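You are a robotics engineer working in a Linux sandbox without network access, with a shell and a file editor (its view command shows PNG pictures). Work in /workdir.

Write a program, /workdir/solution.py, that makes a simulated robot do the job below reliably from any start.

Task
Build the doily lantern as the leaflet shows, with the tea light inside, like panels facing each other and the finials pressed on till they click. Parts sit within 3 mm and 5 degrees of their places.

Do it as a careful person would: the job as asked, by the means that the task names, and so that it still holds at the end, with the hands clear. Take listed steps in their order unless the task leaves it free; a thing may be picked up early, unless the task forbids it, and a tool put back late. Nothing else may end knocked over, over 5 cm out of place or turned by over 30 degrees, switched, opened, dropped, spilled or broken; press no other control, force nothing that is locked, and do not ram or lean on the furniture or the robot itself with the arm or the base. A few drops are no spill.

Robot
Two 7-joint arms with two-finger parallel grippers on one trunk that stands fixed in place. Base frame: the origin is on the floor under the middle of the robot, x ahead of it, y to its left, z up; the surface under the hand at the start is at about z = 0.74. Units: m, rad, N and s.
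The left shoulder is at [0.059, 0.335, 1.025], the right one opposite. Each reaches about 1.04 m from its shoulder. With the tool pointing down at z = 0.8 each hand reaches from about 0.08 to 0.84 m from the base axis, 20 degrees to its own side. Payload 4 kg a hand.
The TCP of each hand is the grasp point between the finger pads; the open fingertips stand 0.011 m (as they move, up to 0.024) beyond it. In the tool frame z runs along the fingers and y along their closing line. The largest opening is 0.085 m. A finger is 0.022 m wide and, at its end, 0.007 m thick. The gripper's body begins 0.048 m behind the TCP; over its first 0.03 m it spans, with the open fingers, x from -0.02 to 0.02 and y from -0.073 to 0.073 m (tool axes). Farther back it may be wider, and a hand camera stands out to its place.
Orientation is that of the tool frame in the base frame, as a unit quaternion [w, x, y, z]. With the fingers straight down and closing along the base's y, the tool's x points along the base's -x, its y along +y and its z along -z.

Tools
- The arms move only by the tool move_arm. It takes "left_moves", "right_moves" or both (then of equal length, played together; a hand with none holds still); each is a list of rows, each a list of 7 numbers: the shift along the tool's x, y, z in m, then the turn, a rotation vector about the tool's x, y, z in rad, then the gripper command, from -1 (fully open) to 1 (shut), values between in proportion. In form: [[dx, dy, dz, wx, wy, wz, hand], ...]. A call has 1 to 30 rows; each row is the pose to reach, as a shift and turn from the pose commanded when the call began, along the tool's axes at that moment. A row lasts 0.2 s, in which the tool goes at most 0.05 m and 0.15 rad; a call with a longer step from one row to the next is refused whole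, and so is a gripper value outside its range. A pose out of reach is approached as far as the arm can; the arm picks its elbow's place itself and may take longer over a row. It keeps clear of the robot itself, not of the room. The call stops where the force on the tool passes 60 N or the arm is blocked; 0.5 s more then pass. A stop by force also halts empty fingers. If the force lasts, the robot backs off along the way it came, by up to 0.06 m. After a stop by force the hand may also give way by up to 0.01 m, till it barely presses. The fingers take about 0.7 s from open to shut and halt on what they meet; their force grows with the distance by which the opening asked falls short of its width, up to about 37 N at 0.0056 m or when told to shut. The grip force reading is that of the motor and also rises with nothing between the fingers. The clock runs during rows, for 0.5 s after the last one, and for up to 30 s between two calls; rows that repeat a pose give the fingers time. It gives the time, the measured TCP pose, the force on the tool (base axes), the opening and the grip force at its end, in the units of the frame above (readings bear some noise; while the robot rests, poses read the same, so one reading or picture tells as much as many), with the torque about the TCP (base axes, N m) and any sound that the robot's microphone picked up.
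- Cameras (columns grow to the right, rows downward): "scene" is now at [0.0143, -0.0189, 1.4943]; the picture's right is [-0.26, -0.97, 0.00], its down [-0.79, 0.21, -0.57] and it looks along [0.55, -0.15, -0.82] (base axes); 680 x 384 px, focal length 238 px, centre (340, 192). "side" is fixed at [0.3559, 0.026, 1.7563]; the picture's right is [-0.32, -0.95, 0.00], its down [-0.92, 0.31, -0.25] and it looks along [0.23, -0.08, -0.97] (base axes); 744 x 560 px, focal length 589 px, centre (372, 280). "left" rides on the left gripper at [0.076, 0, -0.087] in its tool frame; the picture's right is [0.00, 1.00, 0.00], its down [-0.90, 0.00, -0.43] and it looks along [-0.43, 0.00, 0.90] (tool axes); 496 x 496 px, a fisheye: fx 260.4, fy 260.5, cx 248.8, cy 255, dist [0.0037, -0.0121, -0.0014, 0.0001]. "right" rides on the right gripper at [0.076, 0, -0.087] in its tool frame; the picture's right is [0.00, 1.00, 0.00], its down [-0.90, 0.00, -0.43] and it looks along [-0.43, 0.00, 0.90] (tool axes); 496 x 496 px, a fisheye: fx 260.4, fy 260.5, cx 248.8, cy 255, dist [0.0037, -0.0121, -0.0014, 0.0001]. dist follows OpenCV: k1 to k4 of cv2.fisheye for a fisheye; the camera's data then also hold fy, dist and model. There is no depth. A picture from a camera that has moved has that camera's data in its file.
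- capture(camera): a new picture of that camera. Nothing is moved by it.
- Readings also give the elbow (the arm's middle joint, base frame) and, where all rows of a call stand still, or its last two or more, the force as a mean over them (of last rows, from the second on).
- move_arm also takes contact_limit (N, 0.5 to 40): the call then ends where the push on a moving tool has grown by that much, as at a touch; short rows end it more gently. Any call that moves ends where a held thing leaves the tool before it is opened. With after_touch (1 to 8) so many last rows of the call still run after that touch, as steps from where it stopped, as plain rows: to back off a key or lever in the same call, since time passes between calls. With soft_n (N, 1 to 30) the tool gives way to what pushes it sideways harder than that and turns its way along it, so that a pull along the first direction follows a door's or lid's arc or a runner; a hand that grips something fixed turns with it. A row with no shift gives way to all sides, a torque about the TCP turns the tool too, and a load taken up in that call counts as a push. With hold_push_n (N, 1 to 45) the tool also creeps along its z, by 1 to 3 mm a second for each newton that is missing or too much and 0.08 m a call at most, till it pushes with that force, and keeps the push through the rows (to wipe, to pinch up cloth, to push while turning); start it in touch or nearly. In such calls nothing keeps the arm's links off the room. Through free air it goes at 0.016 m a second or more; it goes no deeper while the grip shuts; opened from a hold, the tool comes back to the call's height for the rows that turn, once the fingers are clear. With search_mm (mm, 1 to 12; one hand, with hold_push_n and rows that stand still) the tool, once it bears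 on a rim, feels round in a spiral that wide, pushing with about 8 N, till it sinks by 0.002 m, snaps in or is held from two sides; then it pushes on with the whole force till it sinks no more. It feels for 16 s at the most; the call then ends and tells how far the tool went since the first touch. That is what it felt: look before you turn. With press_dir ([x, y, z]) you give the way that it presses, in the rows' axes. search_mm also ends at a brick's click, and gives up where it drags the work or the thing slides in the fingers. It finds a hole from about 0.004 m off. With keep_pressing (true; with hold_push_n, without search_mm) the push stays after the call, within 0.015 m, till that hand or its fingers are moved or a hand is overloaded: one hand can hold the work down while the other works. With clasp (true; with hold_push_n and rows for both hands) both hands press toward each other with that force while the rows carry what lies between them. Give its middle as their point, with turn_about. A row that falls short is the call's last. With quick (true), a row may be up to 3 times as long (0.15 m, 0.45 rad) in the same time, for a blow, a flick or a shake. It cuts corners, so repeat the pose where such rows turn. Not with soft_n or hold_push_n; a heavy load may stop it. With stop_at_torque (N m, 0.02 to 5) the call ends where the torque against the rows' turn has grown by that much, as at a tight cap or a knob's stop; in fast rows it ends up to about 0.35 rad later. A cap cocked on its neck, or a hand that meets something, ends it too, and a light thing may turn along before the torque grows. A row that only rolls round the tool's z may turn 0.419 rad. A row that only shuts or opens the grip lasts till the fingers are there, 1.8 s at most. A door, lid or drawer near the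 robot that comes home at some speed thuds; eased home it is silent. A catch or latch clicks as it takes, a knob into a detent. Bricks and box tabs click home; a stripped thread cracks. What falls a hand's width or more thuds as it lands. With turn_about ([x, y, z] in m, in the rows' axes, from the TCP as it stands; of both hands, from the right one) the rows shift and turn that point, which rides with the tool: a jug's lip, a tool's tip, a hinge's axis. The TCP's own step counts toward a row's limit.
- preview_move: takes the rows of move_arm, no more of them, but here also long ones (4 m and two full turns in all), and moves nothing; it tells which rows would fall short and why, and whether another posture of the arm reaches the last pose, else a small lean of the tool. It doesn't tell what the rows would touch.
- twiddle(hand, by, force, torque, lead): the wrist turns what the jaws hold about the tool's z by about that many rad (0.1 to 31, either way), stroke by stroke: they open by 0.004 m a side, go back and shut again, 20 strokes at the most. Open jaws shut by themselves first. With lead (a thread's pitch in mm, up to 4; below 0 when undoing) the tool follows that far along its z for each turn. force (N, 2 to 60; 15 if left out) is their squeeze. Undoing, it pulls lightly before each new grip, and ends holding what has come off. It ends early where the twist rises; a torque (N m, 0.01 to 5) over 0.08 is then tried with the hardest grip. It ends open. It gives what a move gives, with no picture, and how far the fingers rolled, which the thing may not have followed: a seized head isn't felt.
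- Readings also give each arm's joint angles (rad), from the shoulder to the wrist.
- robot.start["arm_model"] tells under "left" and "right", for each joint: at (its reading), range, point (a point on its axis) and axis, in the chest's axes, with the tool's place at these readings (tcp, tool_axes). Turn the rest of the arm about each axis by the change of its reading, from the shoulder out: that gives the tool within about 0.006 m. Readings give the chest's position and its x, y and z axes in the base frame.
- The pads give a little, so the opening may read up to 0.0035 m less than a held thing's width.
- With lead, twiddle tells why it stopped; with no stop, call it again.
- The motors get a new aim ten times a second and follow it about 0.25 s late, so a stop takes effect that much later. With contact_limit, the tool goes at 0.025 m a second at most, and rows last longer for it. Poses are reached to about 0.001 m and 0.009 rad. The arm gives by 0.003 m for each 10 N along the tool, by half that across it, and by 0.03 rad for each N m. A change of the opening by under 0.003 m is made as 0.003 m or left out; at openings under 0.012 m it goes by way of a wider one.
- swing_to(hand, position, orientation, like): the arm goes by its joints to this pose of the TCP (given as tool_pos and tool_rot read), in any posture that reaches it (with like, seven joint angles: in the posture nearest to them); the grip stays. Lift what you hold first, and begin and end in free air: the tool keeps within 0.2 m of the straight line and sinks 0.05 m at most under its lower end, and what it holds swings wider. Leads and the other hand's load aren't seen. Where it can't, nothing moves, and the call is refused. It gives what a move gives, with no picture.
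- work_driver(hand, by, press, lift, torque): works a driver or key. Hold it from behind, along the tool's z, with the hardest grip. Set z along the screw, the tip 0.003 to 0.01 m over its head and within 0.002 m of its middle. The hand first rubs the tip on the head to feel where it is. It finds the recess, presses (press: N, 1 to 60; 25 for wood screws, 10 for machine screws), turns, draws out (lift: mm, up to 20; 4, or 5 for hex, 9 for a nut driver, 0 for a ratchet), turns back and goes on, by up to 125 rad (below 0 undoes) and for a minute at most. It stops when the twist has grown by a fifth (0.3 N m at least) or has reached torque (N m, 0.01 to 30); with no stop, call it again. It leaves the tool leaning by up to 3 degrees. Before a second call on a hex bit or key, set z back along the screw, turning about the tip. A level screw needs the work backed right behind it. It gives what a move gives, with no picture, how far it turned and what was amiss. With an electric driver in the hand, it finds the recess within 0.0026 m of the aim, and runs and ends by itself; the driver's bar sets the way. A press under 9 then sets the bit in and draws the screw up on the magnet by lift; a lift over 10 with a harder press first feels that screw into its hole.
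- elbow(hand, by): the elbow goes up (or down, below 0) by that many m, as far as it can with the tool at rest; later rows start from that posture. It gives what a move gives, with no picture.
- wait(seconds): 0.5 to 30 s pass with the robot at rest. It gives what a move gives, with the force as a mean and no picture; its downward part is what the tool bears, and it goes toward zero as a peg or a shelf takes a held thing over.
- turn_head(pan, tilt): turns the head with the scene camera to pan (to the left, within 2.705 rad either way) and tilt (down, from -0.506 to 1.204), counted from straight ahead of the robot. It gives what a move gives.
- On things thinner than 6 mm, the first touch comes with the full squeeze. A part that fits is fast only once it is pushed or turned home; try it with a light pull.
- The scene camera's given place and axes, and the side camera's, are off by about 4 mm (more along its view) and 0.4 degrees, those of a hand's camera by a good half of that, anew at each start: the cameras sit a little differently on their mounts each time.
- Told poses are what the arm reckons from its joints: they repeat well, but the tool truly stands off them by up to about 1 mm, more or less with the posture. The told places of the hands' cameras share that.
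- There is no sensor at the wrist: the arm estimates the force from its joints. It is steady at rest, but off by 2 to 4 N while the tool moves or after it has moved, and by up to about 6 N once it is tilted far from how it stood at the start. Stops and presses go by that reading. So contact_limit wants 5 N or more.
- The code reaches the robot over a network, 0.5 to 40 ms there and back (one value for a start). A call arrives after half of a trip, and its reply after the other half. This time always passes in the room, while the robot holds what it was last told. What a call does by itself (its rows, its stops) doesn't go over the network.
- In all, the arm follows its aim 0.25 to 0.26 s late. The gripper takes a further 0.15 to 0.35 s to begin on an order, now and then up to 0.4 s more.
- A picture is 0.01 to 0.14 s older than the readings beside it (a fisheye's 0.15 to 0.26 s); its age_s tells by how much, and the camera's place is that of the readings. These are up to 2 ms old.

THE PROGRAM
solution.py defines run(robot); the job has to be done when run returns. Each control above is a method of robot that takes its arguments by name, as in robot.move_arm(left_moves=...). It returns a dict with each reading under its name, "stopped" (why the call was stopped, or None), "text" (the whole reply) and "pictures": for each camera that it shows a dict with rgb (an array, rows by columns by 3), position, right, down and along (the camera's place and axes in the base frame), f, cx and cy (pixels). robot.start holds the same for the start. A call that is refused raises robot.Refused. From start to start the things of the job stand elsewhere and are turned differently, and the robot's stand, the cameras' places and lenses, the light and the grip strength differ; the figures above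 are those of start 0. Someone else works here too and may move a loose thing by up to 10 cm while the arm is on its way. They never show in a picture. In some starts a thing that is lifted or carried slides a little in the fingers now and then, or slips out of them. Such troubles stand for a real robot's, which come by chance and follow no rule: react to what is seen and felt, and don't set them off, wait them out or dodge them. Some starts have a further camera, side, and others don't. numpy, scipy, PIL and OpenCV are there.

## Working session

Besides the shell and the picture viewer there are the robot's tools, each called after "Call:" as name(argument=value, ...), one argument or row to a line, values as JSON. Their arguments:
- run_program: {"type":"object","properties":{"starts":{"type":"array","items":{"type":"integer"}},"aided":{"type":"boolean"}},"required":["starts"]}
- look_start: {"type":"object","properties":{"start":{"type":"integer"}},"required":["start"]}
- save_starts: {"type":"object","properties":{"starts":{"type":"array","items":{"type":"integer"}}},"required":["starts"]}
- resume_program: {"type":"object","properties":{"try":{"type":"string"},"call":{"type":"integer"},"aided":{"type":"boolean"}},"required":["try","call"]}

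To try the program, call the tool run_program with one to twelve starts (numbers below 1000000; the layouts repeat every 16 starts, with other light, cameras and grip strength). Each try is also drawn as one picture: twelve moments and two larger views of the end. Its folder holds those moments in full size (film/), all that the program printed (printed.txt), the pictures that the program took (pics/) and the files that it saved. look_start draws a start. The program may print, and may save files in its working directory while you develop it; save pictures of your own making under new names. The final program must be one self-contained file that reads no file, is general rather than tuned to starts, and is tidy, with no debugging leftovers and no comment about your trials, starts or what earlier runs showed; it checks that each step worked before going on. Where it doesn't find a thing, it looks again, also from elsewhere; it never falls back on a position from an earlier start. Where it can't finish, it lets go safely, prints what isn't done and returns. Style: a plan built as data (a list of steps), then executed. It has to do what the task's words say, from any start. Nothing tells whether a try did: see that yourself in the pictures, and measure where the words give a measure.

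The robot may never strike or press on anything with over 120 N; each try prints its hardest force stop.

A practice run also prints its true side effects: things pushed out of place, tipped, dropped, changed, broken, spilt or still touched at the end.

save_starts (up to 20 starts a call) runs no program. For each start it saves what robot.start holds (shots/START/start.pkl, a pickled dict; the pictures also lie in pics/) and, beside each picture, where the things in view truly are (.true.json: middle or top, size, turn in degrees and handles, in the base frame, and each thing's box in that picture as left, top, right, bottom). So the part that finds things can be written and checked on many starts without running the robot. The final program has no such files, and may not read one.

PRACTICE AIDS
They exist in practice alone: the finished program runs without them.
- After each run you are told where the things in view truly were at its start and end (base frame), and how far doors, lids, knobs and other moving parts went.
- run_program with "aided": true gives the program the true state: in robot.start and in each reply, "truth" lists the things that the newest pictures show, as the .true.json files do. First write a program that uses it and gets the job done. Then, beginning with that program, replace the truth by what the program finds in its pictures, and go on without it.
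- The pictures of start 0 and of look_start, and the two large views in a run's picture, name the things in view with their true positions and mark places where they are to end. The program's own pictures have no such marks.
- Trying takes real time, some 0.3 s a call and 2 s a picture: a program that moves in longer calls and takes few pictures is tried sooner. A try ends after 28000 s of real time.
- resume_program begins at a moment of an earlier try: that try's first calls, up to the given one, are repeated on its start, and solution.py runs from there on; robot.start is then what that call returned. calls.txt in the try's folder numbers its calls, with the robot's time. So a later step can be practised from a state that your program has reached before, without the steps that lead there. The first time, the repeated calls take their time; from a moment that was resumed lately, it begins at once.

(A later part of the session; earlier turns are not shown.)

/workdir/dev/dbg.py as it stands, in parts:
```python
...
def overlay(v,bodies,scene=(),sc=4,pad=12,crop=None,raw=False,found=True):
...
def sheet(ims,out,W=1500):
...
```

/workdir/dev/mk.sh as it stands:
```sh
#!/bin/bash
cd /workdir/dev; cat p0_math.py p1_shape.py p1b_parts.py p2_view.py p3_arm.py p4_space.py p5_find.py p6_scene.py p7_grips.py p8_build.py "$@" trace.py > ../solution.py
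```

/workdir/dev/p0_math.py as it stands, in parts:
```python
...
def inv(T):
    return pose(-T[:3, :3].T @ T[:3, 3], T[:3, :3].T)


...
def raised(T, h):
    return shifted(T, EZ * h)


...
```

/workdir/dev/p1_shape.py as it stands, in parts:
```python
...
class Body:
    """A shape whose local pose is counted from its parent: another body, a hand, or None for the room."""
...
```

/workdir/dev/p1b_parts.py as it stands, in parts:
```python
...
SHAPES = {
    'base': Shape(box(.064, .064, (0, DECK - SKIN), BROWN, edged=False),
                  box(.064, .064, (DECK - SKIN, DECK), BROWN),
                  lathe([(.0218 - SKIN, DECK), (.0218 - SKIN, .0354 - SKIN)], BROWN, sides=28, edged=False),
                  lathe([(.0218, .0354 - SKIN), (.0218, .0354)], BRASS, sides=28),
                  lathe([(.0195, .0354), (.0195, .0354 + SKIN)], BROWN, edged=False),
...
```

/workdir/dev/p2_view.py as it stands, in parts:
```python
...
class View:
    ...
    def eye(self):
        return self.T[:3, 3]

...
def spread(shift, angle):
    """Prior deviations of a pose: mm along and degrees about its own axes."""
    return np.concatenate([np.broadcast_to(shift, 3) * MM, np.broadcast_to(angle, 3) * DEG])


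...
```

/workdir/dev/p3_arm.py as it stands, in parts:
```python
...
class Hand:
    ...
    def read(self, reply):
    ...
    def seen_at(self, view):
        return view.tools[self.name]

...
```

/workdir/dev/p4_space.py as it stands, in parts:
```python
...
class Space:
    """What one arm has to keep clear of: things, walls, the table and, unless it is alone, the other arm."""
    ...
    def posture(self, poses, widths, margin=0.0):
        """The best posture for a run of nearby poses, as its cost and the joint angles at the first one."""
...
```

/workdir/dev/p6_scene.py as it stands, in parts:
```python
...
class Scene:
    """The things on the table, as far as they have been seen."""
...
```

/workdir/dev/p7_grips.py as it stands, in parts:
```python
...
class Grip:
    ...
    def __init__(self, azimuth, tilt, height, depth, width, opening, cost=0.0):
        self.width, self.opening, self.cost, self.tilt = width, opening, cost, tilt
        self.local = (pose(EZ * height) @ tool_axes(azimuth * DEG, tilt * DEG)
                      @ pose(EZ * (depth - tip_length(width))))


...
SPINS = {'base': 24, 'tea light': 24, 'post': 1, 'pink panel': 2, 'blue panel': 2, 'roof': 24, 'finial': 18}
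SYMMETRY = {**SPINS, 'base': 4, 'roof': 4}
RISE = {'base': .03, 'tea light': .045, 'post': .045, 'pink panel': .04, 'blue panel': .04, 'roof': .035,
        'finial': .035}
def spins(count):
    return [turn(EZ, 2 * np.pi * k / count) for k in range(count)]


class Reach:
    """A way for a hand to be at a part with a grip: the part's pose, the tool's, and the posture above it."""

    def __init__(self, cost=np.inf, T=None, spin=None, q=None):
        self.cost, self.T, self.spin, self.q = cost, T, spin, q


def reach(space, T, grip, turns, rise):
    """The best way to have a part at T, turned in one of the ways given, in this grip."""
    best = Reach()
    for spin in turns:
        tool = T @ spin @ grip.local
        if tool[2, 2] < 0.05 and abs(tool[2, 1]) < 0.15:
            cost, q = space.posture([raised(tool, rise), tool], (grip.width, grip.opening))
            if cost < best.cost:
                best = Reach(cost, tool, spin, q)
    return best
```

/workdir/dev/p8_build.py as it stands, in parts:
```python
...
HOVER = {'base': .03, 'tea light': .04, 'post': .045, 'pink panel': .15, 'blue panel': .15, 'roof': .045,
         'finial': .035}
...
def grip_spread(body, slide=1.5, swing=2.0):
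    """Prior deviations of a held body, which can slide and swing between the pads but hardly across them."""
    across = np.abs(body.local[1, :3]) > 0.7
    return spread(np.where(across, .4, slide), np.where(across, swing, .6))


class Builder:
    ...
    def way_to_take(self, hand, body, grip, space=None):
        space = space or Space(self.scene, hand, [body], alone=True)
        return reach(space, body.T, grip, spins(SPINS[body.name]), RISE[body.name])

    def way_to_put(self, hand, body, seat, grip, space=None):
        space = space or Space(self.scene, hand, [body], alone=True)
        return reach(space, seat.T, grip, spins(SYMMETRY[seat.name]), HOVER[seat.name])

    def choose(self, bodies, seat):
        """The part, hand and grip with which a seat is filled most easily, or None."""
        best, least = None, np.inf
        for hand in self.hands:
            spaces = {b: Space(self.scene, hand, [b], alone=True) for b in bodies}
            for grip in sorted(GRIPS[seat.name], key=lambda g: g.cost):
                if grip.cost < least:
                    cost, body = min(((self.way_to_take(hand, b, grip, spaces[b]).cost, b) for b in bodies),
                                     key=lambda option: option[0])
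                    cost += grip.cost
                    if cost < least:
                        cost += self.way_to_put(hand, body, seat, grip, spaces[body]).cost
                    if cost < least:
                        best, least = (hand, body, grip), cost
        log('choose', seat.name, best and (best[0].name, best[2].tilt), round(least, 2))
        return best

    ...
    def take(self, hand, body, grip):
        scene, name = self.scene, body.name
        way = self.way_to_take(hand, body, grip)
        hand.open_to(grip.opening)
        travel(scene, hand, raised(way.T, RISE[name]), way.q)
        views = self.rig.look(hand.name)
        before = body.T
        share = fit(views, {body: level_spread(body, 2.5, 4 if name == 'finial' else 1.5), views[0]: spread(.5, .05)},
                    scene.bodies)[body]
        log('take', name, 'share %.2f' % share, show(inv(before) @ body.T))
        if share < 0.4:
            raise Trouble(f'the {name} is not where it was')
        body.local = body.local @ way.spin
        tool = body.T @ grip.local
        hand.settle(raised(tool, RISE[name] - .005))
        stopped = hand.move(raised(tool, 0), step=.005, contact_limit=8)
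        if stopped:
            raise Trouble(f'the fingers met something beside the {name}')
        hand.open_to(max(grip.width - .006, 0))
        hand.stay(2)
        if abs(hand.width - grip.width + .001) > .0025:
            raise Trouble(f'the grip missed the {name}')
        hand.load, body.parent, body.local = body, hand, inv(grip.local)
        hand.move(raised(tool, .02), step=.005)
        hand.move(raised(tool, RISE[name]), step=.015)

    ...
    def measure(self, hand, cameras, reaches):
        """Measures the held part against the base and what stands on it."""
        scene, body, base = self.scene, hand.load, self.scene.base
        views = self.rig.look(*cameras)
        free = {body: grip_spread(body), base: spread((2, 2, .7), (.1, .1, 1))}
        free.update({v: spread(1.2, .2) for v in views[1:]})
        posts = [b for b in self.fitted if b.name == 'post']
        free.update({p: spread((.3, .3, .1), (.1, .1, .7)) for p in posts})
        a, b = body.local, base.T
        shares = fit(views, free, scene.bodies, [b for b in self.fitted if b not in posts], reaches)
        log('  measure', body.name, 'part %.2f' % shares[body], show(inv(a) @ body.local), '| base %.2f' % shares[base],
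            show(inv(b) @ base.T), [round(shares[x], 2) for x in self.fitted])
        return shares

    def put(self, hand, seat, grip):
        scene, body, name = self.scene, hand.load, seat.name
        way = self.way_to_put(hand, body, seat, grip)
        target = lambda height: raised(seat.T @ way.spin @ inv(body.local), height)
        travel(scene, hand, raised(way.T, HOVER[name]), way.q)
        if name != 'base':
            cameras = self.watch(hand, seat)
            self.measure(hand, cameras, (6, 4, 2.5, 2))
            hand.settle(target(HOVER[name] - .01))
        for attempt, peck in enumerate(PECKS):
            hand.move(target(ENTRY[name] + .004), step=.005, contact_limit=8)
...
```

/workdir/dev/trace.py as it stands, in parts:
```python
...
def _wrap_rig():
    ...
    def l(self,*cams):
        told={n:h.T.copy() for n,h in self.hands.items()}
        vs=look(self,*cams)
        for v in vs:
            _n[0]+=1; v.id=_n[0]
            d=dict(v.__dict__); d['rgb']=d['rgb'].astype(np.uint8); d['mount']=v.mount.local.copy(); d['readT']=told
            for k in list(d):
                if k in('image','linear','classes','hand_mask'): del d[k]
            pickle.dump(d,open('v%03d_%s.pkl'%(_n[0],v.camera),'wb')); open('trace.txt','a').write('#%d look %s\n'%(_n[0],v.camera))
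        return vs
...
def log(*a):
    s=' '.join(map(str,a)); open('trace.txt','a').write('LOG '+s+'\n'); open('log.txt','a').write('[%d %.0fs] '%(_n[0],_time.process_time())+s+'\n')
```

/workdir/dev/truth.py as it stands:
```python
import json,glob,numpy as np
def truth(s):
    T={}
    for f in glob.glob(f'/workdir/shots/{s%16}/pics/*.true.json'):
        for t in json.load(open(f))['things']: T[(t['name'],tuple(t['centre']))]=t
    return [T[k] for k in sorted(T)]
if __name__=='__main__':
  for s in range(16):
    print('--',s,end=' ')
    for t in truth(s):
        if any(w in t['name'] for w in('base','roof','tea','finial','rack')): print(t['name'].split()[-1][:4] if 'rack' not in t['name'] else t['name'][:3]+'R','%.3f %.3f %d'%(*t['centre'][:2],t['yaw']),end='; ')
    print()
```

```bash
cd /workdir/runs/008_start0; cat log.txt | cut -c1-220; sed -n 36,110p trace.txt | grep -v LOG | cut -c1-200
```

```text
[0 1s] == find the parts
[24 10s] groove 3 1.77
[24 10s] groove 3 2.15
[24 10s] groove 2 1.92
[24 10s] groove 1 3.65
[24 10s] == set the base within reach
[24 10s] site [ 626.74 -102.61  740.17] mm rot [ 0.01 -0.09 41.22] 14.463265568248865 -> [ 575. -120.  740.] mm rot [0. 0. 0.] 5.81834598606755
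[24 10s] choose base ('right', 0) 0.04
[28 10s] take base share 0.99 [-0.26 -0.41  0.16] mm rot [ 0.01 -0.02 -0.09]
[41 11s]   lowered base 0 [-0.5  -0.2   0.45] mm rot [-0.    0.11  0.  ] [-1.8 -0.2 -3.2]
[44 11s]   placed base share 0.40 [-0.05 -0.06 -0.21] mm rot [-0.11  0.05  0.5 ]
[44 11s] == put the tea light in the ring
[44 12s] choose tea light ('right', 0) 0.46
[47 12s] take tea light share 0.82 [-0.44  0.58 -0.  ] mm rot [-0.   -0.    0.03]
[61 13s]   measure tea light part 0.80 [0.52 0.02 0.99] mm rot [-0.11 -0.85 -0.  ] | base 0.35 [ 0.32  0.56 -0.38] mm rot [-0.    0.    1.61] []
[68 13s]   measure tea light part 0.86 [ 0.13 -0.   -0.08] mm rot [ 0.03 -0.71 -0.02] | base 0.23 [-0.05  0.06 -0.14] mm rot [0.01 0.   0.54] []
[74 13s]   lowered tea light 0 [-0.33 -0.52  1.27] mm rot [-0.05 -0.07 -0.23] [-2.2 -0.7  6. ]
[78 13s]   placed tea light share 0.87 [-0.28 -0.29 -0.09] mm rot [ 0.02  0.22 -0.03]
[78 13s] == stand a post in its socket
[78 13s] choose post ('right', 20) 0.25
[82 14s] take post share 0.95 [0.68 0.93 0.02] mm rot [ 0.02  0.   -0.16]
[99 15s]   measure post part 0.85 [-0.51 -0.32 -0.  ] mm rot [-0.12  0.53 -0.16] | base 0.29 [ 0.91 -0.49  0.07] mm rot [-0.01  0.01  0.93] [np.float64(0.79)]
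[106 15s]   measure post part 0.87 [-0.02  0.01  0.11] mm rot [0.01 0.01 0.04] | base 0.31 [-0.07 -0.28 -0.3 ] mm rot [-0.   -0.    0.81] [np.float64(0.79)]
[111 15s]   lowered post 0 [ 0.17 -0.34 20.54] mm rot [-0.12 -0.23 -0.13] [-3.3  0.8  0.6]
[115 16s]   measure post part 0.88 [ 0.   -0.02  0.07] mm rot [ 0.   -0.03 -0.01] | base 0.30 [-0.14 -0.09 -0.19] mm rot [-0.   -0.    0.13] [np.float64(0.8)]
[120 16s]   lowered post 1 [ 0.18 -0.15 20.9 ] mm rot [ 0.04 -0.2   0.2 ] [-3.1  2.4 -1.4]
[127 16s]   lowered post 2 [ 0.54  0.63 21.  ] mm rot [ 0.04 -0.2   0.2 ] [-3.4 -0.9  0.9]
[134 16s]   lowered post 3 [ 0.25 -0.66 21.1 ] mm rot [ 0.04 -0.2   0.2 ] [-1.8  2.5  0.2]
[141 16s]   lowered post 4 [ 1.94  0.05 21.1 ] mm rot [-0.03 -0.11  0.21] [-2.  -0.1  1.2]
[148 16s]   lowered post 5 [-0.5   0.01 21.1 ] mm rot [0.03 0.12 0.03] [-0.8  0.8  0.4]
[155 16s]   lowered post 6 [ 0.7  1.  21.2] mm rot [-0.07 -0.43  0.05] [-2.2  1.  -0.2]
[162 16s]   lowered post 7 [ 0.84 -1.91 20.8 ] mm rot [0.1  0.04 0.02] [-1.7 -0.2  1. ]
[169 16s]   lowered post 8 [ 1.45  0.1  21.  ] mm rot [-0.49 -0.18 -0.04] [-3.1  1.1 -0.3]
[176 16s]   lowered post 9 [ 0.27 -0.09 21.  ] mm rot [-0.07 -0.27  0.05] [-2.7  2.  -0.5]
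[183 16s]   lowered post 10 [ 1.37 -0.37 20.9 ] mm rot [0.19 0.12 0.01] [-2.2  0.6  1.2]
[190 16s]   lowered post 11 [-0.78  1.87 21.  ] mm rot [ 0.1   0.22 -0.06] [-3.2 -1.2 -0.1]
#28 look right
#29 t=88 R move_ n1 d=[0.5, 0.2, 4.8]  -> p=[626.6, -103.1, 816.2] F=[-2.3, 1.2, 0.3] w=62.4 g=0.1 
#30 t=90 R move_ n6 d=[0.0, 0.0, 25.0] {'contact_limit': 8} -> p=[626.9, -103.0, 791.3] F=[-2.2, 0.1, 0.0] w=62.4 g=0.0 
#31 t=91 R move_ n1 d=[0.0, 0.0, 0.0]  -> p=[626.6, -103.2, 791.4] F=[-1.4, 0.3, 0.9] w=42.4 g=29.4 
#32 t=92 R move_ n2 d=[0.0, 0.0, 0.0]  -> p=[626.5, -103.0, 791.3] F=[-2.3, 0.0, 2.3] w=42.4 g=29.2 
#33 t=94 R move_ n5 d=[-0.0, -0.0, -20.0]  -> p=[627.0, -102.9, 811.0] F=[-1.1, 1.2, -4.6] w=42.4 g=29.5 
#34 t=94 R move_ n1 d=[-0.0, -0.0, -10.0]  -> p=[627.0, -103.0, 821.5] F=[-0.7, 0.0, -3.3] w=42.4 g=29.5 
#35 t=98 R swing   -> p=[575.3, -119.8, 821.4] F=[-0.3, -0.3, -3.1] w=42.4 g=28.9 
#36 t=100 R move_ n6 d=[0.0, 0.0, 26.0] {'contact_limit': 8} -> p=[575.5, -120.1, 794.5] F=[0.4, 1.5, -1.3] w=42.4 g=29.0 
#37 t=101 R move_ n1 d=[0.0, 0.0, 1.0]  -> p=[575.4, -120.4, 793.7] F=[-0.6, 0.7, -1.0] w=42.4 g=29.0 
#38 t=102 R move_ n2 d=[-0.3, -0.3, -0.2]  -> p=[574.4, -120.1, 794.1] F=[-1.7, -0.7, -3.4] w=42.4 g=28.1 
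#39 t=103 R move_ n2 d=[0.5, -0.1, 0.1]  -> p=[575.1, -119.6, 794.0] F=[0.0, 0.3, -1.2] w=42.4 g=29.2 
#40 t=104 R move_ n2 d=[-0.1, 0.3, 0.0]  -> p=[575.4, -119.8, 794.0] F=[-1.6, 1.2, -2.5] w=42.4 g=29.2 
#41 t=105 R move_ n6 d=[-0.0, 0.0, 8.0] {'contact_limit': 6} -> p=[575.4, -119.8, 791.4] F=[-1.8, -0.2, -3.2] w=42.4 g=29.5 stopped in row 6 (right hand): the force on the tool changed by as much as w
#42 t=106 R move_ n1 d=[0.0, 0.0, 0.0]  -> p=[575.6, -119.8, 791.6] F=[-2.7, 0.6, -1.0] w=62.1 g=0.0 
#43 t=108 R move_ n4 d=[0.1, -0.1, -30.0] {'contact_limit': 10} -> p=[575.0, -120.2, 821.9] F=[-1.8, -0.2, -0.9] w=62.1 g=0.1 
#44 look right
#45 t=111 R move_ n1 d=[0.0, 0.0, 0.0]  -> p=[574.9, -120.2, 821.8] F=[-1.7, -0.2, -1.0] w=56.3 g=0.0 
#46 t=113 R swing   -> p=[368.1, -40.7, 816.1] F=[-0.6, 0.4, 0.1] w=56.3 g=0.0 
#47 look right
#48 t=114 R move_ n1 d=[0.3, -0.7, 5.0]  -> p=[367.3, -40.3, 810.9] F=[-1.2, 1.1, 0.8] w=56.3 g=0.1 
#49 t=115 R move_ n2 d=[0.3, 0.3, -0.3]  -> p=[367.5, -40.3, 811.2] F=[-1.1, 1.0, 0.7] w=56.3 g=0.0 
#50 t=116 R move_ n2 d=[0.2, 0.2, -0.0]  -> p=[368.9, -39.8, 811.6] F=[-1.6, 0.5, 0.2] w=56.3 g=0.1 
#51 t=117 R move_ n2 d=[-0.7, -0.6, 0.3]  -> p=[367.5, -40.5, 811.3] F=[-0.9, 0.2, -0.6] w=56.3 g=0.1 
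#52 t=119 R move_ n8 d=[0.2, 0.1, 40.0] {'contact_limit': 8} -> p=[367.3, -40.2, 770.7] F=[-0.5, 0.5, 1.1] w=56.0 g=0.2 
#53 t=121 R move_ n1 d=[0.0, 0.0, 0.0]  -> p=[367.2, -40.1, 771.0] F=[-0.5, 0.5, 1.1] w=36.8 g=22.2 
#54 t=122 R move_ n2 d=[0.0, 0.0, 0.0]  -> p=[367.2, -40.1, 771.0] F=[-0.3, 0.6, 1.2] w=36.8 g=22.3 
#55 t=123 R move_ n5 d=[-0.0, -0.0, -20.0]  -> p=[367.5, -40.2, 791.6] F=[-1.2, -0.1, -1.2] w=36.8 g=22.3 
#56 t=124 R move_ n2 d=[-0.0, -0.0, -25.0]  -> p=[367.9, -40.2, 816.3] F=[-1.8, 0.0, -1.8] w=36.8 g=21.9 
#57 t=128 R swing   -> p=[574.9, -120.0, 839.0] F=[-3.3, 0.5, -1.6] w=36.8 g=22.4 
#58 t=129 L move_ n1 d=[0.0, 0.0, 0.0]  -> p=[648.4, 113.4, 956.9] F=[-1.1, -3.3, -0.1] w=85.1 g=0.0 
#59 t=140 L swing   -> p=[598.6, 14.2, 929.3] F=[0.3, -1.2, -0.6] w=85.1 g=0.0 
#60 look right
#61 look left
#62 t=141 R move_ n2 d=[-0.1, -0.7, 11.4]  -> p=[575.5, -119.3, 827.8] F=[-1.1, -0.6, -1.0] w=36.8 g=22.1 
#63 t=142 R move_ n2 d=[0.0, 0.1, 0.0]  -> p=[575.6, -119.6, 827.9] F=[-2.3, -0.6, -0.1] w=36.8 g=22.6 
#64 t=142 R move_ n2 d=[-0.2, -0.0, 0.1]  -> p=[575.5, -119.4, 828.0] F=[-2.0, 0.7, -2.3] w=36.8 g=22.2 
#65 t=143 R move_ n2 d=[-0.0, 0.1, 0.2]  -> p=[575.5, -119.4, 828.0] F=[-1.8, 0.3, -3.3] w=36.8 g=22.1 
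#66 t=145 R move_ n4 d=[-0.1, -0.2, 18.3] {'contact_limit': 8} -> p=[575.1, -119.5, 809.3] F=[-1.0, 1.1, 0.1] w=36.8 g=22.2 
#67 look right
#68 look left
#69 t=146 R move_ n1 d=[-0.3, 0.0, 1.1]  -> p=[574.8, -119.7, 808.0] F=[-3.2, 1.0, -0.3] w=36.8 g=22.0 
#70 t=147 R move_ n2 d=[-0.0, -0.5, -0.1]  -> p=[575.4, -118.4, 807.9] F=[-1.5, 0.3, -0.6] w=36.8 g=21.2 
#71 t=148 R move_ n2 d=[0.3, 0.6, -0.2]  -> p=[574.9, -119.5, 808.0] F=[-3.4, 0.8, -0.9] w=36.8 g=22.3 
#72 t=148 R move_ n2 d=[0.0, -0.3, -0.1]  -> p=[574.9, -119.5, 809.1] F=[-3.4, 0.3, 1.0] w=36.8 g=22.3 
#73 t=150 R move_ n6 d=[-0.2, -0.0, 8.0] {'contact_limit': 6} -> p=[575.6, -119.4, 800.6] F=[0.3, 1.2, 0.4] w=36.8 g=22.6 
#74 t=151 R move_ n1 d=[-0.1, -0.0, 3.9] {'contact_limit': 8} -> p=[575.8, -119.1, 799.0] F=[-2.2, -0.7, 6.0] w=36.8 g=22.0 
#75 t=152 R move_ n1 d=[0.0, 0.0, 0.0]  -> p=[575.8, -119.1, 799.0] F=[-0.9, 0.1, 0.9] w=56.0 g=0.1 
#76 t=155 R move_ n5 d=[1.1, 0.2, -45.0] {'contact_limit': 10} -> p=[575.9, -119.1, 842.0] F=[-0.8, 2.0, -1.9] w=56.0 g=0.0 
#77 look right
#78 look left
#79 t=157 R move_ n1 d=[0.0, 0.0, 0.0]  -> p=[575.8, -119.2, 841.6] F=[-0.7, 2.1, -1.7] w=33.9 g=0.0 
#80 t=160 L swing   -> p=[379.5, 378.9, 1079.9] F=[-0.7, -2.1, 0.7] w=85.1 g=0.1 
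#81 t=164 R swing   -> p=[663.6, 70.5, 915.2] F=[-2.2, -1.5, -2.0] w=33.9 g=0.0 
#82 look right
#83 t=165 R move_ n1 d=[2.3, -0.9, 4.4]  -> p=[664.5, 69.0, 910.4] F=[-1.3, -0.2, -0.4] w=33.9 g=0.2 
#84 t=166 R move_ n2 d=[-0.3, 0.1, 0.3]  -> p=[664.6, 70.4, 910.4] F=[-2.0, 0.7, -0.8] w=33.9 g=0.1 
#85 t=166 R move_ n2 d=[0.7, 0.0, -0.1]  -> p=[664.2, 69.3, 910.2] F=[-1.4, 0.9, 0.4] w=33.9 g=0.1 
#86 t=167 R move_ n2 d=[-0.2, -0.1, 0.0]  -> p=[664.2, 69.3, 910.3] F=[-1.3, 0.9, 0.2] w=33.9 g=0.1 
#87 t=170 R move_ n8 d=[13.6, -0.1, 37.4] {'contact_limit': 8} -> p=[664.3, 69.6, 870.3] F=[-0.9, 1.0, -0.1] w=33.6 g=0.0 
#88 t=171 R move_ n1 d=[0.0, 0.0, 0.0]  -> p=[664.4, 69.6, 870.2] F=[-0.9, 1.0, -0.1] w=17.9 g=36.4 
#89 t=172 R move_ n2 d=[0.0, 0.0, 0.0]  -> p=[664.4, 69.6, 870.2] F=[-0.9, 1.0, -0.1] w=17.9 g=36.9 
```

View /workdir/runs/008_start0/film.png

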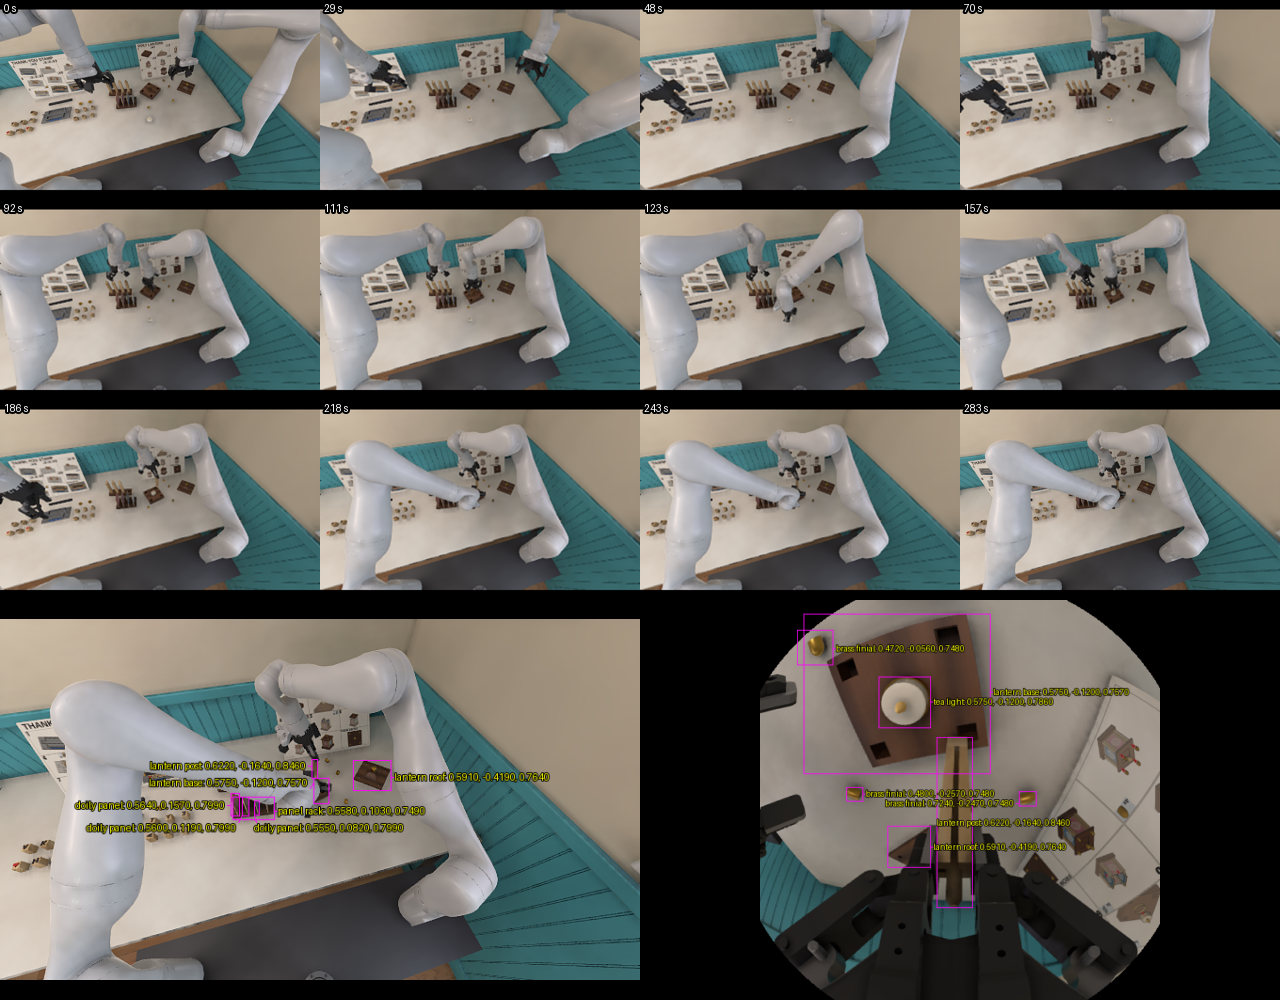

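```bash
cd /workdir/dev; python - <<'EOF'
p='p7_grips.py'; s=open(p).read()
i=s.index('class Reach:')
s=s[:i]+'''class Reach:
    """A way for a hand to be at a part: the tool's pose, the part's turn about its axis, and the posture above."""

    def __init__(self, cost=np.inf, T=None, spin=None, q=None):
        self.cost, self.T, self.spin, self.q = cost, T, spin, q


def reach(space, T, hold, widths, turns, rise):
    """The best way to have a part at T, turned in one of the ways given, with the tool at hold on it."""
    best = Reach()
    for spin in turns:
        tool = T @ spin @ hold
        if tool[2, 2] < 0.1 and abs(tool[2, 1]) < 0.15:
            cost, q = space.posture([raised(tool, rise), tool], widths)
            if cost < best.cost:
                best = Reach(cost, tool, spin, q)
    return best


'''
s=s.replace("self.width, self.opening, self.cost, self.tilt = width, opening, cost, tilt","self.width, self.opening, self.widths, self.cost, self.tilt = width, opening, (width, opening), cost, tilt")
open(p,'w').write(s)
p='p8_build.py'; s=open(p).read()
s=s.replace("return reach(space, body.T, grip, spins(SPINS[body.name]), RISE[body.name])","return reach(space, body.T, grip.local, grip.widths, spins(SPINS[body.name]), RISE[body.name])")
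s=s.replace('''    def way_to_put(self, hand, body, seat, grip, space=None):
        space = space or Space(self.scene, hand, [body], alone=True)
        return reach(space, seat.T, grip, spins(SYMMETRY[seat.name]), HOVER[seat.name])
''','''    def way_to_put(self, hand, seat, grip, hold, space=None):
        space = space or Space(self.scene, hand, alone=True)
        return reach(space, seat.T, hold, grip.widths, spins(SYMMETRY[seat.name]), HOVER[seat.name])
''')
s=s.replace('''                    cost, body = min(((self.way_to_take(hand, b, grip, spaces[b]).cost, b) for b in bodies),
                                     key=lambda option: option[0])
                    cost += grip.cost
                    if cost < least:
                        cost += self.way_to_put(hand, body, seat, grip, spaces[body]).cost
''','''                    way, body = min(((self.way_to_take(hand, b, grip, spaces[b]), b) for b in bodies),
                                    key=lambda option: option[0].cost)
                    cost = way.cost + grip.cost
                    if cost < least:
                        cost += self.way_to_put(hand, seat, grip, way.spin @ grip.local, spaces[body]).cost
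''')
s=s.replace('''        body.local = body.local @ way.spin
        tool = body.T @ grip.local
''','''        tool = body.T @ way.spin @ grip.local
''')
s=s.replace("hand.load, body.parent, body.local = body, hand, inv(grip.local)","hand.load, body.parent, body.local = body, hand, inv(way.spin @ grip.local)")
s=s.replace("way = self.way_to_put(hand, body, seat, grip)","way = self.way_to_put(hand, seat, grip, inv(body.local))")
s=s.replace('''    across = np.abs(body.local[1, :3]) > 0.7
    return spread(np.where(across, .4, slide), np.where(across, swing, .6))''','''    across = np.abs(body.local[1, :3])
    return spread(.4 + slide * np.sqrt(np.maximum(1 - across ** 2, 0)), .6 + swing * across)''')
s=s.replace("[round(shares[x], 2) for x in self.fitted])","np.array([shares[x] for x in self.fitted]).round(2))")
open(p,'w').write(s)
EOF
./mk.sh
```

```text
(no output)
```

Call:
run_program(
  starts=[0,1],
)

```text
start 0: the program ran to its end; ended at 477 s after 285 calls; force stops 0; side effects: none; picture: runs/009_start0/film.png
truly, at the start (base frame, m): lantern base middle [0.626, -0.103, 0.757], turned 41.0 degrees; lantern post middle [0.692, 0.212, 0.819], turned 79.0 degrees; lantern post middle [0.682, 0.165, 0.819], turned 79.0 degrees; lantern post middle [0.673, 0.117, 0.819], turned -11.0 degrees; lantern post middle [0.663, 0.07, 0.819], turned -101.0 degrees; tea light middle [0.368, -0.041, 0.758], turned 164.0 degrees; doily panel middle [0.564, 0.157, 0.799], turned -7.0 degrees; doily panel middle [0.555, 0.082, 0.799], turned -7.0 degrees; doily panel middle [0.56, 0.119, 0.799], turned -7.0 degrees; doily panel middle [0.55, 0.044, 0.799], turned -7.0 degrees; lantern roof middle [0.591, -0.419, 0.764], turned -133.0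 degrees; brass finial middle [0.64, -0.275, 0.748], turned -36.0 degrees; brass finial middle [0.48, -0.257, 0.748], turned 160.0 degrees; brass finial middle [0.472, -0.056, 0.748], turned -75.0 degrees; brass finial middle [0.724, -0.247, 0.748], turned 25.0 degrees; panel rack middle [0.558, 0.103, 0.749], turned -97.0 degrees
truly, at the end (base frame, m): lantern base middle [0.574, -0.119, 0.757], turned 91.0 degrees; lantern post middle [0.62, -0.073, 0.822], turned -179.0 degrees; lantern post middle [0.528, -0.074, 0.822], turned -89.0 degrees; lantern post middle [0.529, -0.166, 0.822], turned 1.0 degrees; lantern post middle [0.621, -0.165, 0.822], turned 91.0 degrees; tea light middle [0.574, -0.119, 0.786], turned 71.0 degrees; doily panel middle [0.62, -0.118, 0.822], turned 91.0 degrees; doily panel middle [0.555, 0.082, 0.799], turned -7.0 degrees; doily panel middle [0.56, 0.119, 0.799], turned -7.0 degrees; doily panel middle [0.55, 0.044, 0.799], turned -7.0 degrees; lantern roof middle [0.591, -0.419, 0.764], turned -133.0 degrees; brass finial middle [0.64, -0.275, 0.748], turned -36.0 degrees; brass finial middle [0.48, -0.257, 0.748], turned 160.0 degrees; brass finial middle [0.472, -0.056, 0.748], turned -75.0 degrees; brass finial middle [0.724, -0.247, 0.748], turned 25.0 degrees; panel rack middle [0.558, 0.103, 0.749], turned -97.0 degrees
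Stopped: the right arm found no free way

start 1: the program ran to its end; ended at 593 s after 386 calls; force stops 0; side effects: lantern panel1 is still touched; picture: runs/009_start1/film.png
truly, at the start (base frame, m): lantern base middle [0.656, -0.07, 0.757], turned -23.0 degrees; lantern post middle [0.76, 0.255, 0.819], turned 70.0 degrees; lantern post middle [0.743, 0.21, 0.819], turned 70.0 degrees; lantern post middle [0.727, 0.165, 0.819], turned -20.0 degrees; lantern post middle [0.711, 0.12, 0.819], turned -110.0 degrees; tea light middle [0.568, -0.196, 0.758], turned -26.0 degrees; doily panel middle [0.541, 0.178, 0.799], turned -7.0 degrees; doily panel middle [0.531, 0.102, 0.799], turned -7.0 degrees; doily panel middle [0.536, 0.14, 0.799], turned -7.0 degrees; doily panel middle [0.527, 0.065, 0.799], turned -7.0 degrees; lantern roof middle [0.709, -0.294, 0.764], turned 18.0 degrees; brass finial middle [0.771, -0.085, 0.748], turned -128.0 degrees; brass finial middle [0.468, -0.085, 0.748], turned -112.0 degrees; brass finial middle [0.687, -0.184, 0.748], turned -34.0 degrees; brass finial middle [0.503, -0.384, 0.748], turned -137.0 degrees; letter l block middle [0.56, 0.355, 0.756], turned -97.0 degrees
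truly, at the end (base frame, m): lantern base middle [0.44, -0.21, 0.757], turned 0.0 degrees; lantern post middle [0.394, -0.165, 0.822], turned -90.0 degrees; lantern post middle [0.395, -0.256, 0.822], turned 0.0 degrees; lantern post middle [0.486, -0.164, 0.822], turned -179.0 degrees; lantern post middle [0.487, -0.256, 0.822], turned 90.0 degrees; tea light middle [0.44, -0.21, 0.786], turned 25.0 degrees; doily panel middle [0.395, -0.211, 0.822], turned 90.0 degrees; doily panel middle [0.449, -0.124, 1.057], turned -159.0 degrees; doily panel middle [0.486, -0.21, 0.822], turned -89.0 degrees; doily panel middle [0.441, -0.256, 0.822], turned 0.0 degrees; lantern roof middle [0.709, -0.294, 0.764], turned 18.0 degrees; brass finial middle [0.771, -0.085, 0.748], turned -128.0 degrees; brass finial middle [0.468, -0.085, 0.748], turned -112.0 degrees; brass finial middle [0.687, -0.184, 0.748], turned -34.0 degrees; brass finial middle [0.503, -0.384, 0.748], turned -137.0 degrees; panel rack middle [0.534, 0.125, 0.749], turned -97.0 degrees
Stopped: the left arm found no free way
```

```bash
cd /workdir/runs/; cat > ../dev/lg.sh <<'EOF'
#!/bin/bash
# lg.sh run_start [from-pattern]
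sed -e 's/  */ /g' -e 's/\[ /[/g' -e 's/ mm rot//g' /workdir/runs/$1/log.txt | cut -c1-170
EOF
chmod +x ../dev/lg.sh; ../dev/lg.sh 009_start0 | tail -32; echo; ../dev/lg.sh 009_start1 | tail -36; tail -5 009_start0/trace.txt | cut -c1-300; tail -5 009_start1/trace.txt | cut -c1-300
```

```text
[115 15s] lowered post 0 [-0.14 0.56 1.41] [0.02 0.07 0.26] [-3. 1. 5.4]
[119 15s] placed post share 0.84 [0.02 0.22 0.32] [-0.06 -0.06 0.04]
[119 15s] == stand a post in its socket
[119 15s] choose post ('left', 20) 0.21
[124 15s] take post share 0.98 [-0.28 0.22 0.01] [-0.05 -0. -0.1 ]
[141 17s] measure post part 0.84 [0.39 -0.05 0.49] [-0.04 -0.17 -0.01] | base 0.92 [-0.92 0.68 1.8 ] [-0.01 -0.03 0.21] [0.71 0.96]
[148 17s] measure post part 0.84 [-0.25 -0.04 0.26] [-0.02 0.44 -0.01] | base 0.93 [-0.47 0.07 -0.5 ] [0.01 0. -0.01] [0.72 0.93]
[154 18s] lowered post 0 [-0.57 0.11 0.96] [-0.08 0.13 -0.07] [-1.1 0.1 4.2]
[158 18s] placed post share 0.80 [-0.02 0.18 0.1 ] [-0.1 -0.07 0.31]
[158 18s] == stand a post in its socket
[158 18s] choose post ('left', 20) 0.24
[163 18s] take post share 0.87 [-1.03 0.46 -0.03] [-0. 0. 0.2]
[181 19s] measure post part 0.88 [0.25 -1.22 0.58] [-0.29 -0.15 -0.1 ] | base 0.91 [0.39 0.49 1.03] [0.02 0. 0.12] [0.84 0.93 0.96]
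[188 19s] measure post part 0.85 [0.01 0.01 -0.17] [0.1 0. -0.03] | base 0.90 [0.19 0.08 -0.04] [0.02 0.01 0.04] [0.83 0.93 0.95]
[194 19s] lowered post 0 [0.87 -0.52 -0.15] [-0.17 -0.18 -0.01] [-2.2 -1.1 4.6]
[198 19s] placed post share 0.78 [-0.01 0.03 -0.44] [0.29 0.02 -0.15]
[198 19s] == stand a post in its socket
[198 19s] choose post ('left', 10) 0.2
[202 20s] take post share 0.59 [0.05 -0.04 0.01] [-0. 0. -0.04]
[217 20s] measure post part 0.80 [-0.4 -0.18 0.59] [0.03 -0.36 0.11] | base 0.86 [0.65 0.14 -0.31] [-0. -0. 0.27] [0.75 0.7 0.77 0.83]
[224 21s] measure post part 0.84 [-0.15 0.06 -0.19] [0.08 0.07 -0.03] | base 0.87 [0.08 0.24 -0.21] [0.03 0.01 -0.01] [0.79 0.76 0.81 0.82]
[230 21s] lowered post 0 [-0.03 0.43 0.99] [0.17 0.08 -0.16] [-1.5 -2. 5.9]
[234 21s] placed post share 0.88 [-0.05 0.04 0.01] [-0.01 -0.04 0.3 ]
[234 21s] == slide in a pink panel
[234 21s] choose pink panel ('right', 10) 0.44
[240 22s] take pink panel share 0.93 [-0.29 0.55 -0. ] [-0. -0. -0.37]
[256 23s] measure pink panel part 0.70 [0.13 -0.09 0.76] [0.13 -0.35 0.11] | base 0.95 [0.95 -0.92 -0.4 ] [-0.01 -0.02 -0.24] [0.92 0.91 0.7 0.77 0.84]
[263 23s] measure pink panel part 0.67 [0.11 -0.14 0.07] [-0.06 0.2 0.06] | base 0.95 [-0.31 0.1 -0.06] [0.01 0.01 0.02] [0.89 0.9 0.69 0.74 0.84]
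[269 23s] lowered pink panel 0 [0. 0.17 0.18] [-0.07 0.01 0.08] [-2.4 0.9 5. ]
[273 23s] placed pink panel share 0.71 [0. -0.1 -0.5] [0.19 -0.07 0.08]
[273 23s] == slide in a pink panel
[273 23s] choose pink panel ('right', 10) 0.38

[193 19s] lowered post 0 [0.58 0.07 0.37] [0.1 -0.04 0.23] [1. 0.1 3.6]
[197 19s] placed post share 0.82 [0.08 0.04 -0.18] [0. 0.11 0.07]
[197 19s] == stand a post in its socket
[197 19s] choose post ('left', 20) 0.47
[203 19s] take post share 0.93 [-0.05 0.45 0.03] [-0. 0.01 0.18]
[216 20s] no watcher the right arm found no free way
[217 20s] measure post part 0.87 [0.22 -0.59 0.14] [-0.63 -0.08 -0.11] | base 0.94 [0.34 -0.96 0.26] [-0.04 -0.02 -0.04] [0.8 0.94 0.74 0.77]
[223 21s] measure post part 0.91 [0.02 -0.15 -0.01] [0. -0. -0.01] | base 0.93 [0.11 0.42 -0.54] [0.01 0. -0.01] [0.78 0.96 0.72 0.69]
[229 21s] lowered post 0 [0.11 -0.43 0.25] [-0.22 -0.12 0.21] [0.9 1.4 3.7]
[232 21s] placed post share 0.83 [-0.08 0.05 -1.54] [-0.43 0.01 -0.12]
[232 21s] == slide in a pink panel
[232 21s] choose pink panel ('right', 10) 0.52
[238 22s] take pink panel share 0.89 [-1.23 -0.22 -0.02] [0.02 -0. -0.53]
[254 23s] measure pink panel part 0.67 [1.27 -0.04 -0.12] [-0.13 -0.02 -0.07] | base 0.93 [-0.58 -0.54 -0.19] [-0.03 0.01 0.02] [0.85 0.91 0.73 0.96 0.85]
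[261 23s] measure pink panel part 0.72 [-0.09 0. 0.61] [-0.01 0.02 -0. ] | base 0.89 [0.24 0.36 -0.27] [-0.01 0.01 -0.04] [0.87 0.92 0.76 0.94 0.87]
[267 23s] lowered pink panel 0 [-0.04 0.28 1.51] [-0.1 0.13 -0.43] [0.6 -0.3 -2.1]
[271 23s] placed pink panel share 0.97 [0. 0. -0.01] [-0.01 0.19 -0.42]
[271 23s] == slide in a pink panel
[271 23s] choose pink panel ('left', 10) 0.21
[276 23s] take pink panel share 0.99 [-0.29 -0.1 0.01] [-0.03 -0. -0.78]
[297 26s] measure pink panel part 0.68 [0.23 -0.11 1.08] [0.01 -0.2 -0.11] | base 0.91 [0.58 0.49 0.45] [0.06 0.01 -0. ] [0.94 0.94 0.59 0.88 0.85 0.81]
[304 27s] measure pink panel part 0.82 [-0.27 -0.06 0.13] [0.05 0.18 0.18] | base 0.91 [-0.03 -0.32 0.13] [0.01 0.01 -0.07] [0.91 0.97 0.71 0.9 0.91 0.88]
[310 27s] lowered pink panel 0 [-0.3 -0.64 0.51] [-0.05 0. 0.03] [2. 1.1 2.3]
[314 27s] placed pink panel share 0.64 [0. 0.03 -0.41] [-0.06 -0. -0.13]
[314 27s] == slide in a blue panel
[314 27s] choose blue panel ('right', 0) 0.39
[319 28s] take blue panel share 0.94 [-0.51 0.37 -0.01] [-0. -0. -0.13]
[334 29s] measure blue panel part 0.26 [-0.55 -0.02 -0.57] [0.05 -0.2 -0. ] | base 0.99 [-1.07 -0.44 -0.09] [-0.04 0.08 0.03] [0.85 0.82 0.84 0.79 0.79 0.94 0.57]
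[341 29s] measure blue panel part 0.46 [-1.4 -0.03 -0.19] [-0.12 -0.43 -0.11] | base 0.98 [0.31 -0.3 -0.54] [-0.01 0.06 0.02] [0.87 0.82 0.87 0.83 0.82 0.97 0.59]
[346 29s] lowered blue panel 0 [0.17 0.15 110.99] [-0.06 -0. 0.14] [-2.2 0.1 -4.1]
[350 29s] measure blue panel part 0.49 [-0.38 -0.03 -0.68] [-0.04 0.29 -0.04] | base 0.98 [-0.45 0.48 0.11] [-0.01 0.04 0.07] [0.84 0.82 0.9 0.82 0.81 0.98 0.67]
[356 29s] lowered blue panel 1 [-0.64 1.03 0.68] [0.25 0.02 0.14] [-2.9 -1.6 4.9]
[360 29s] placed blue panel share 0.85 [-0. 0.14 0.25] [-0.27 -0.05 0.05]
[360 29s] == slide in a blue panel
[360 29s] choose blue panel ('left', 10) 0.2
[364 30s] take blue panel share 0.99 [0.2 0.64 -0.01] [0.02 0. -0.35]
#276 t=473 R swing   -> p=[608.6, -1.9, 979.9] F=[-1.5, 1.2, 0.4] w=17.9 g=0.0 
REFUSED swing_to it found no way there; nothing moved
REFUSED swing_to it found no way there; nothing moved
#277 t=477 R swing   -> p=[590.8, 60.5, 990.8] F=[-1.2, 0.5, -1.0] w=17.9 g=0.0 
REFUSED swing_to it found no way there; nothing moved
#375 t=592 L swing   -> p=[451.8, -76.1, 1096.1] F=[2.3, 1.4, -0.8] w=2.7 g=27.1 
REFUSED swing_to it found no way there; nothing moved
REFUSED swing_to it found no way there; nothing moved
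#376 t=593 L swing   -> p=[443.3, -116.7, 1113.6] F=[2.4, 0.2, -1.8] w=2.7 g=27.1 
REFUSED swing_to it found no way there; nothing moved
```

```bash
cd /workdir/dev; python - <<'EOF'
p='trace.py'; s=open(p).read()
s=s.replace("            pickle.dump(d,open(","            d['bodies']=[(b.name,b.seen_at(v),b.held) for b in _scene[0].bodies if b.name in SHAPES] if _scene else []\n            pickle.dump(d,open(")
s+='''_scene=[]
_si=Scene.__init__
def _init(self,rig): _si(self,rig); _scene.append(self)
Scene.__init__=_init
'''
open(p,'w').write(s)
EOF
cat > sv.py <<'EOF'
# sv.py run_start out ids... : pictures (with the model as it was believed when taken, if o)
exec(open('/workdir/dev/g2.py').read())
run,out=sys.argv[1:3]; ims=[]; sc=float(os.environ.get('SC',1)); crop=eval(os.environ.get('CROP','None'))
for a in sys.argv[3:]:
    v=lv(glob.glob(f'/workdir/runs/{run}/v{int(a.rstrip("o")):03d}_*.pkl')[0])
    B=[Body(n,SHAPES[n],T) for n,T,h in getattr(v,'bodies',[]) if n!='leaflet']
    if a.endswith('o'): im=overlay(v,B,sc=sc,crop=crop or (0,0,*v.size))
    else: im=overlay(v,[Body('x',SHAPES['base'],np.eye(4))],sc=sc,crop=crop or (0,0,*v.size),raw=True)
    cv2.putText(im,a+v.camera[0],(4,16),0,.55,(0,255,255),2); ims.append(im)
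sheet(ims,out)
EOF
python sv.py 009_start1 /tmp/a.png 333 334 341 256 255 360
```

```text
Traceback (most recent call last):
  File "/workdir/dev/sv.py", line 5, in <module>
    v=lv(glob.glob(f'/workdir/runs/{run}/v{int(a.rstrip("o")):03d}_*.pkl')[0])
         ~~~~~~~~~~~~~~~~~~~~~~~~~~~~~~~~~~~~~~~~~~~~~~~~~~~~~~~~~~~~~~~~~^^^
IndexError: list index out of range
```

View /tmp/a.png

```text
The path /tmp/a.png does not exist. Please provide a valid path.
```

```bash
cd /workdir/dev; grep look ../runs/009_start1/trace.txt | tail -14 | tr '\n' ' '; python sv.py 009_start1 /tmp/a.png 333 334 341 256 255 360 2>&1 | tail -1;  ls ../runs/009_start1/ | tail -22 | tr '\n' ' '
```

```text
#303 look left #304 look right #313 look left #314 look right #319 look right #333 look right #334 look left #340 look right #341 look left #349 look right #350 look left #359 look right #360 look left #364 look left IndexError: list index out of range
v254_left.pkl v260_right.pkl v261_left.pkl v270_right.pkl v271_left.pkl v276_left.pkl v296_left.pkl v297_right.pkl v303_left.pkl v304_right.pkl v313_left.pkl v314_right.pkl v319_right.pkl v333_right.pkl v334_left.pkl v340_right.pkl v341_left.pkl v349_right.pkl v350_left.pkl v359_right.pkl v360_left.pkl v364_left.pkl 
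```

```bash
cd /workdir/dev; python sv.py 009_start1 /tmp/a.png 333 334 341 340 260 261
```

```text
(no output)
```

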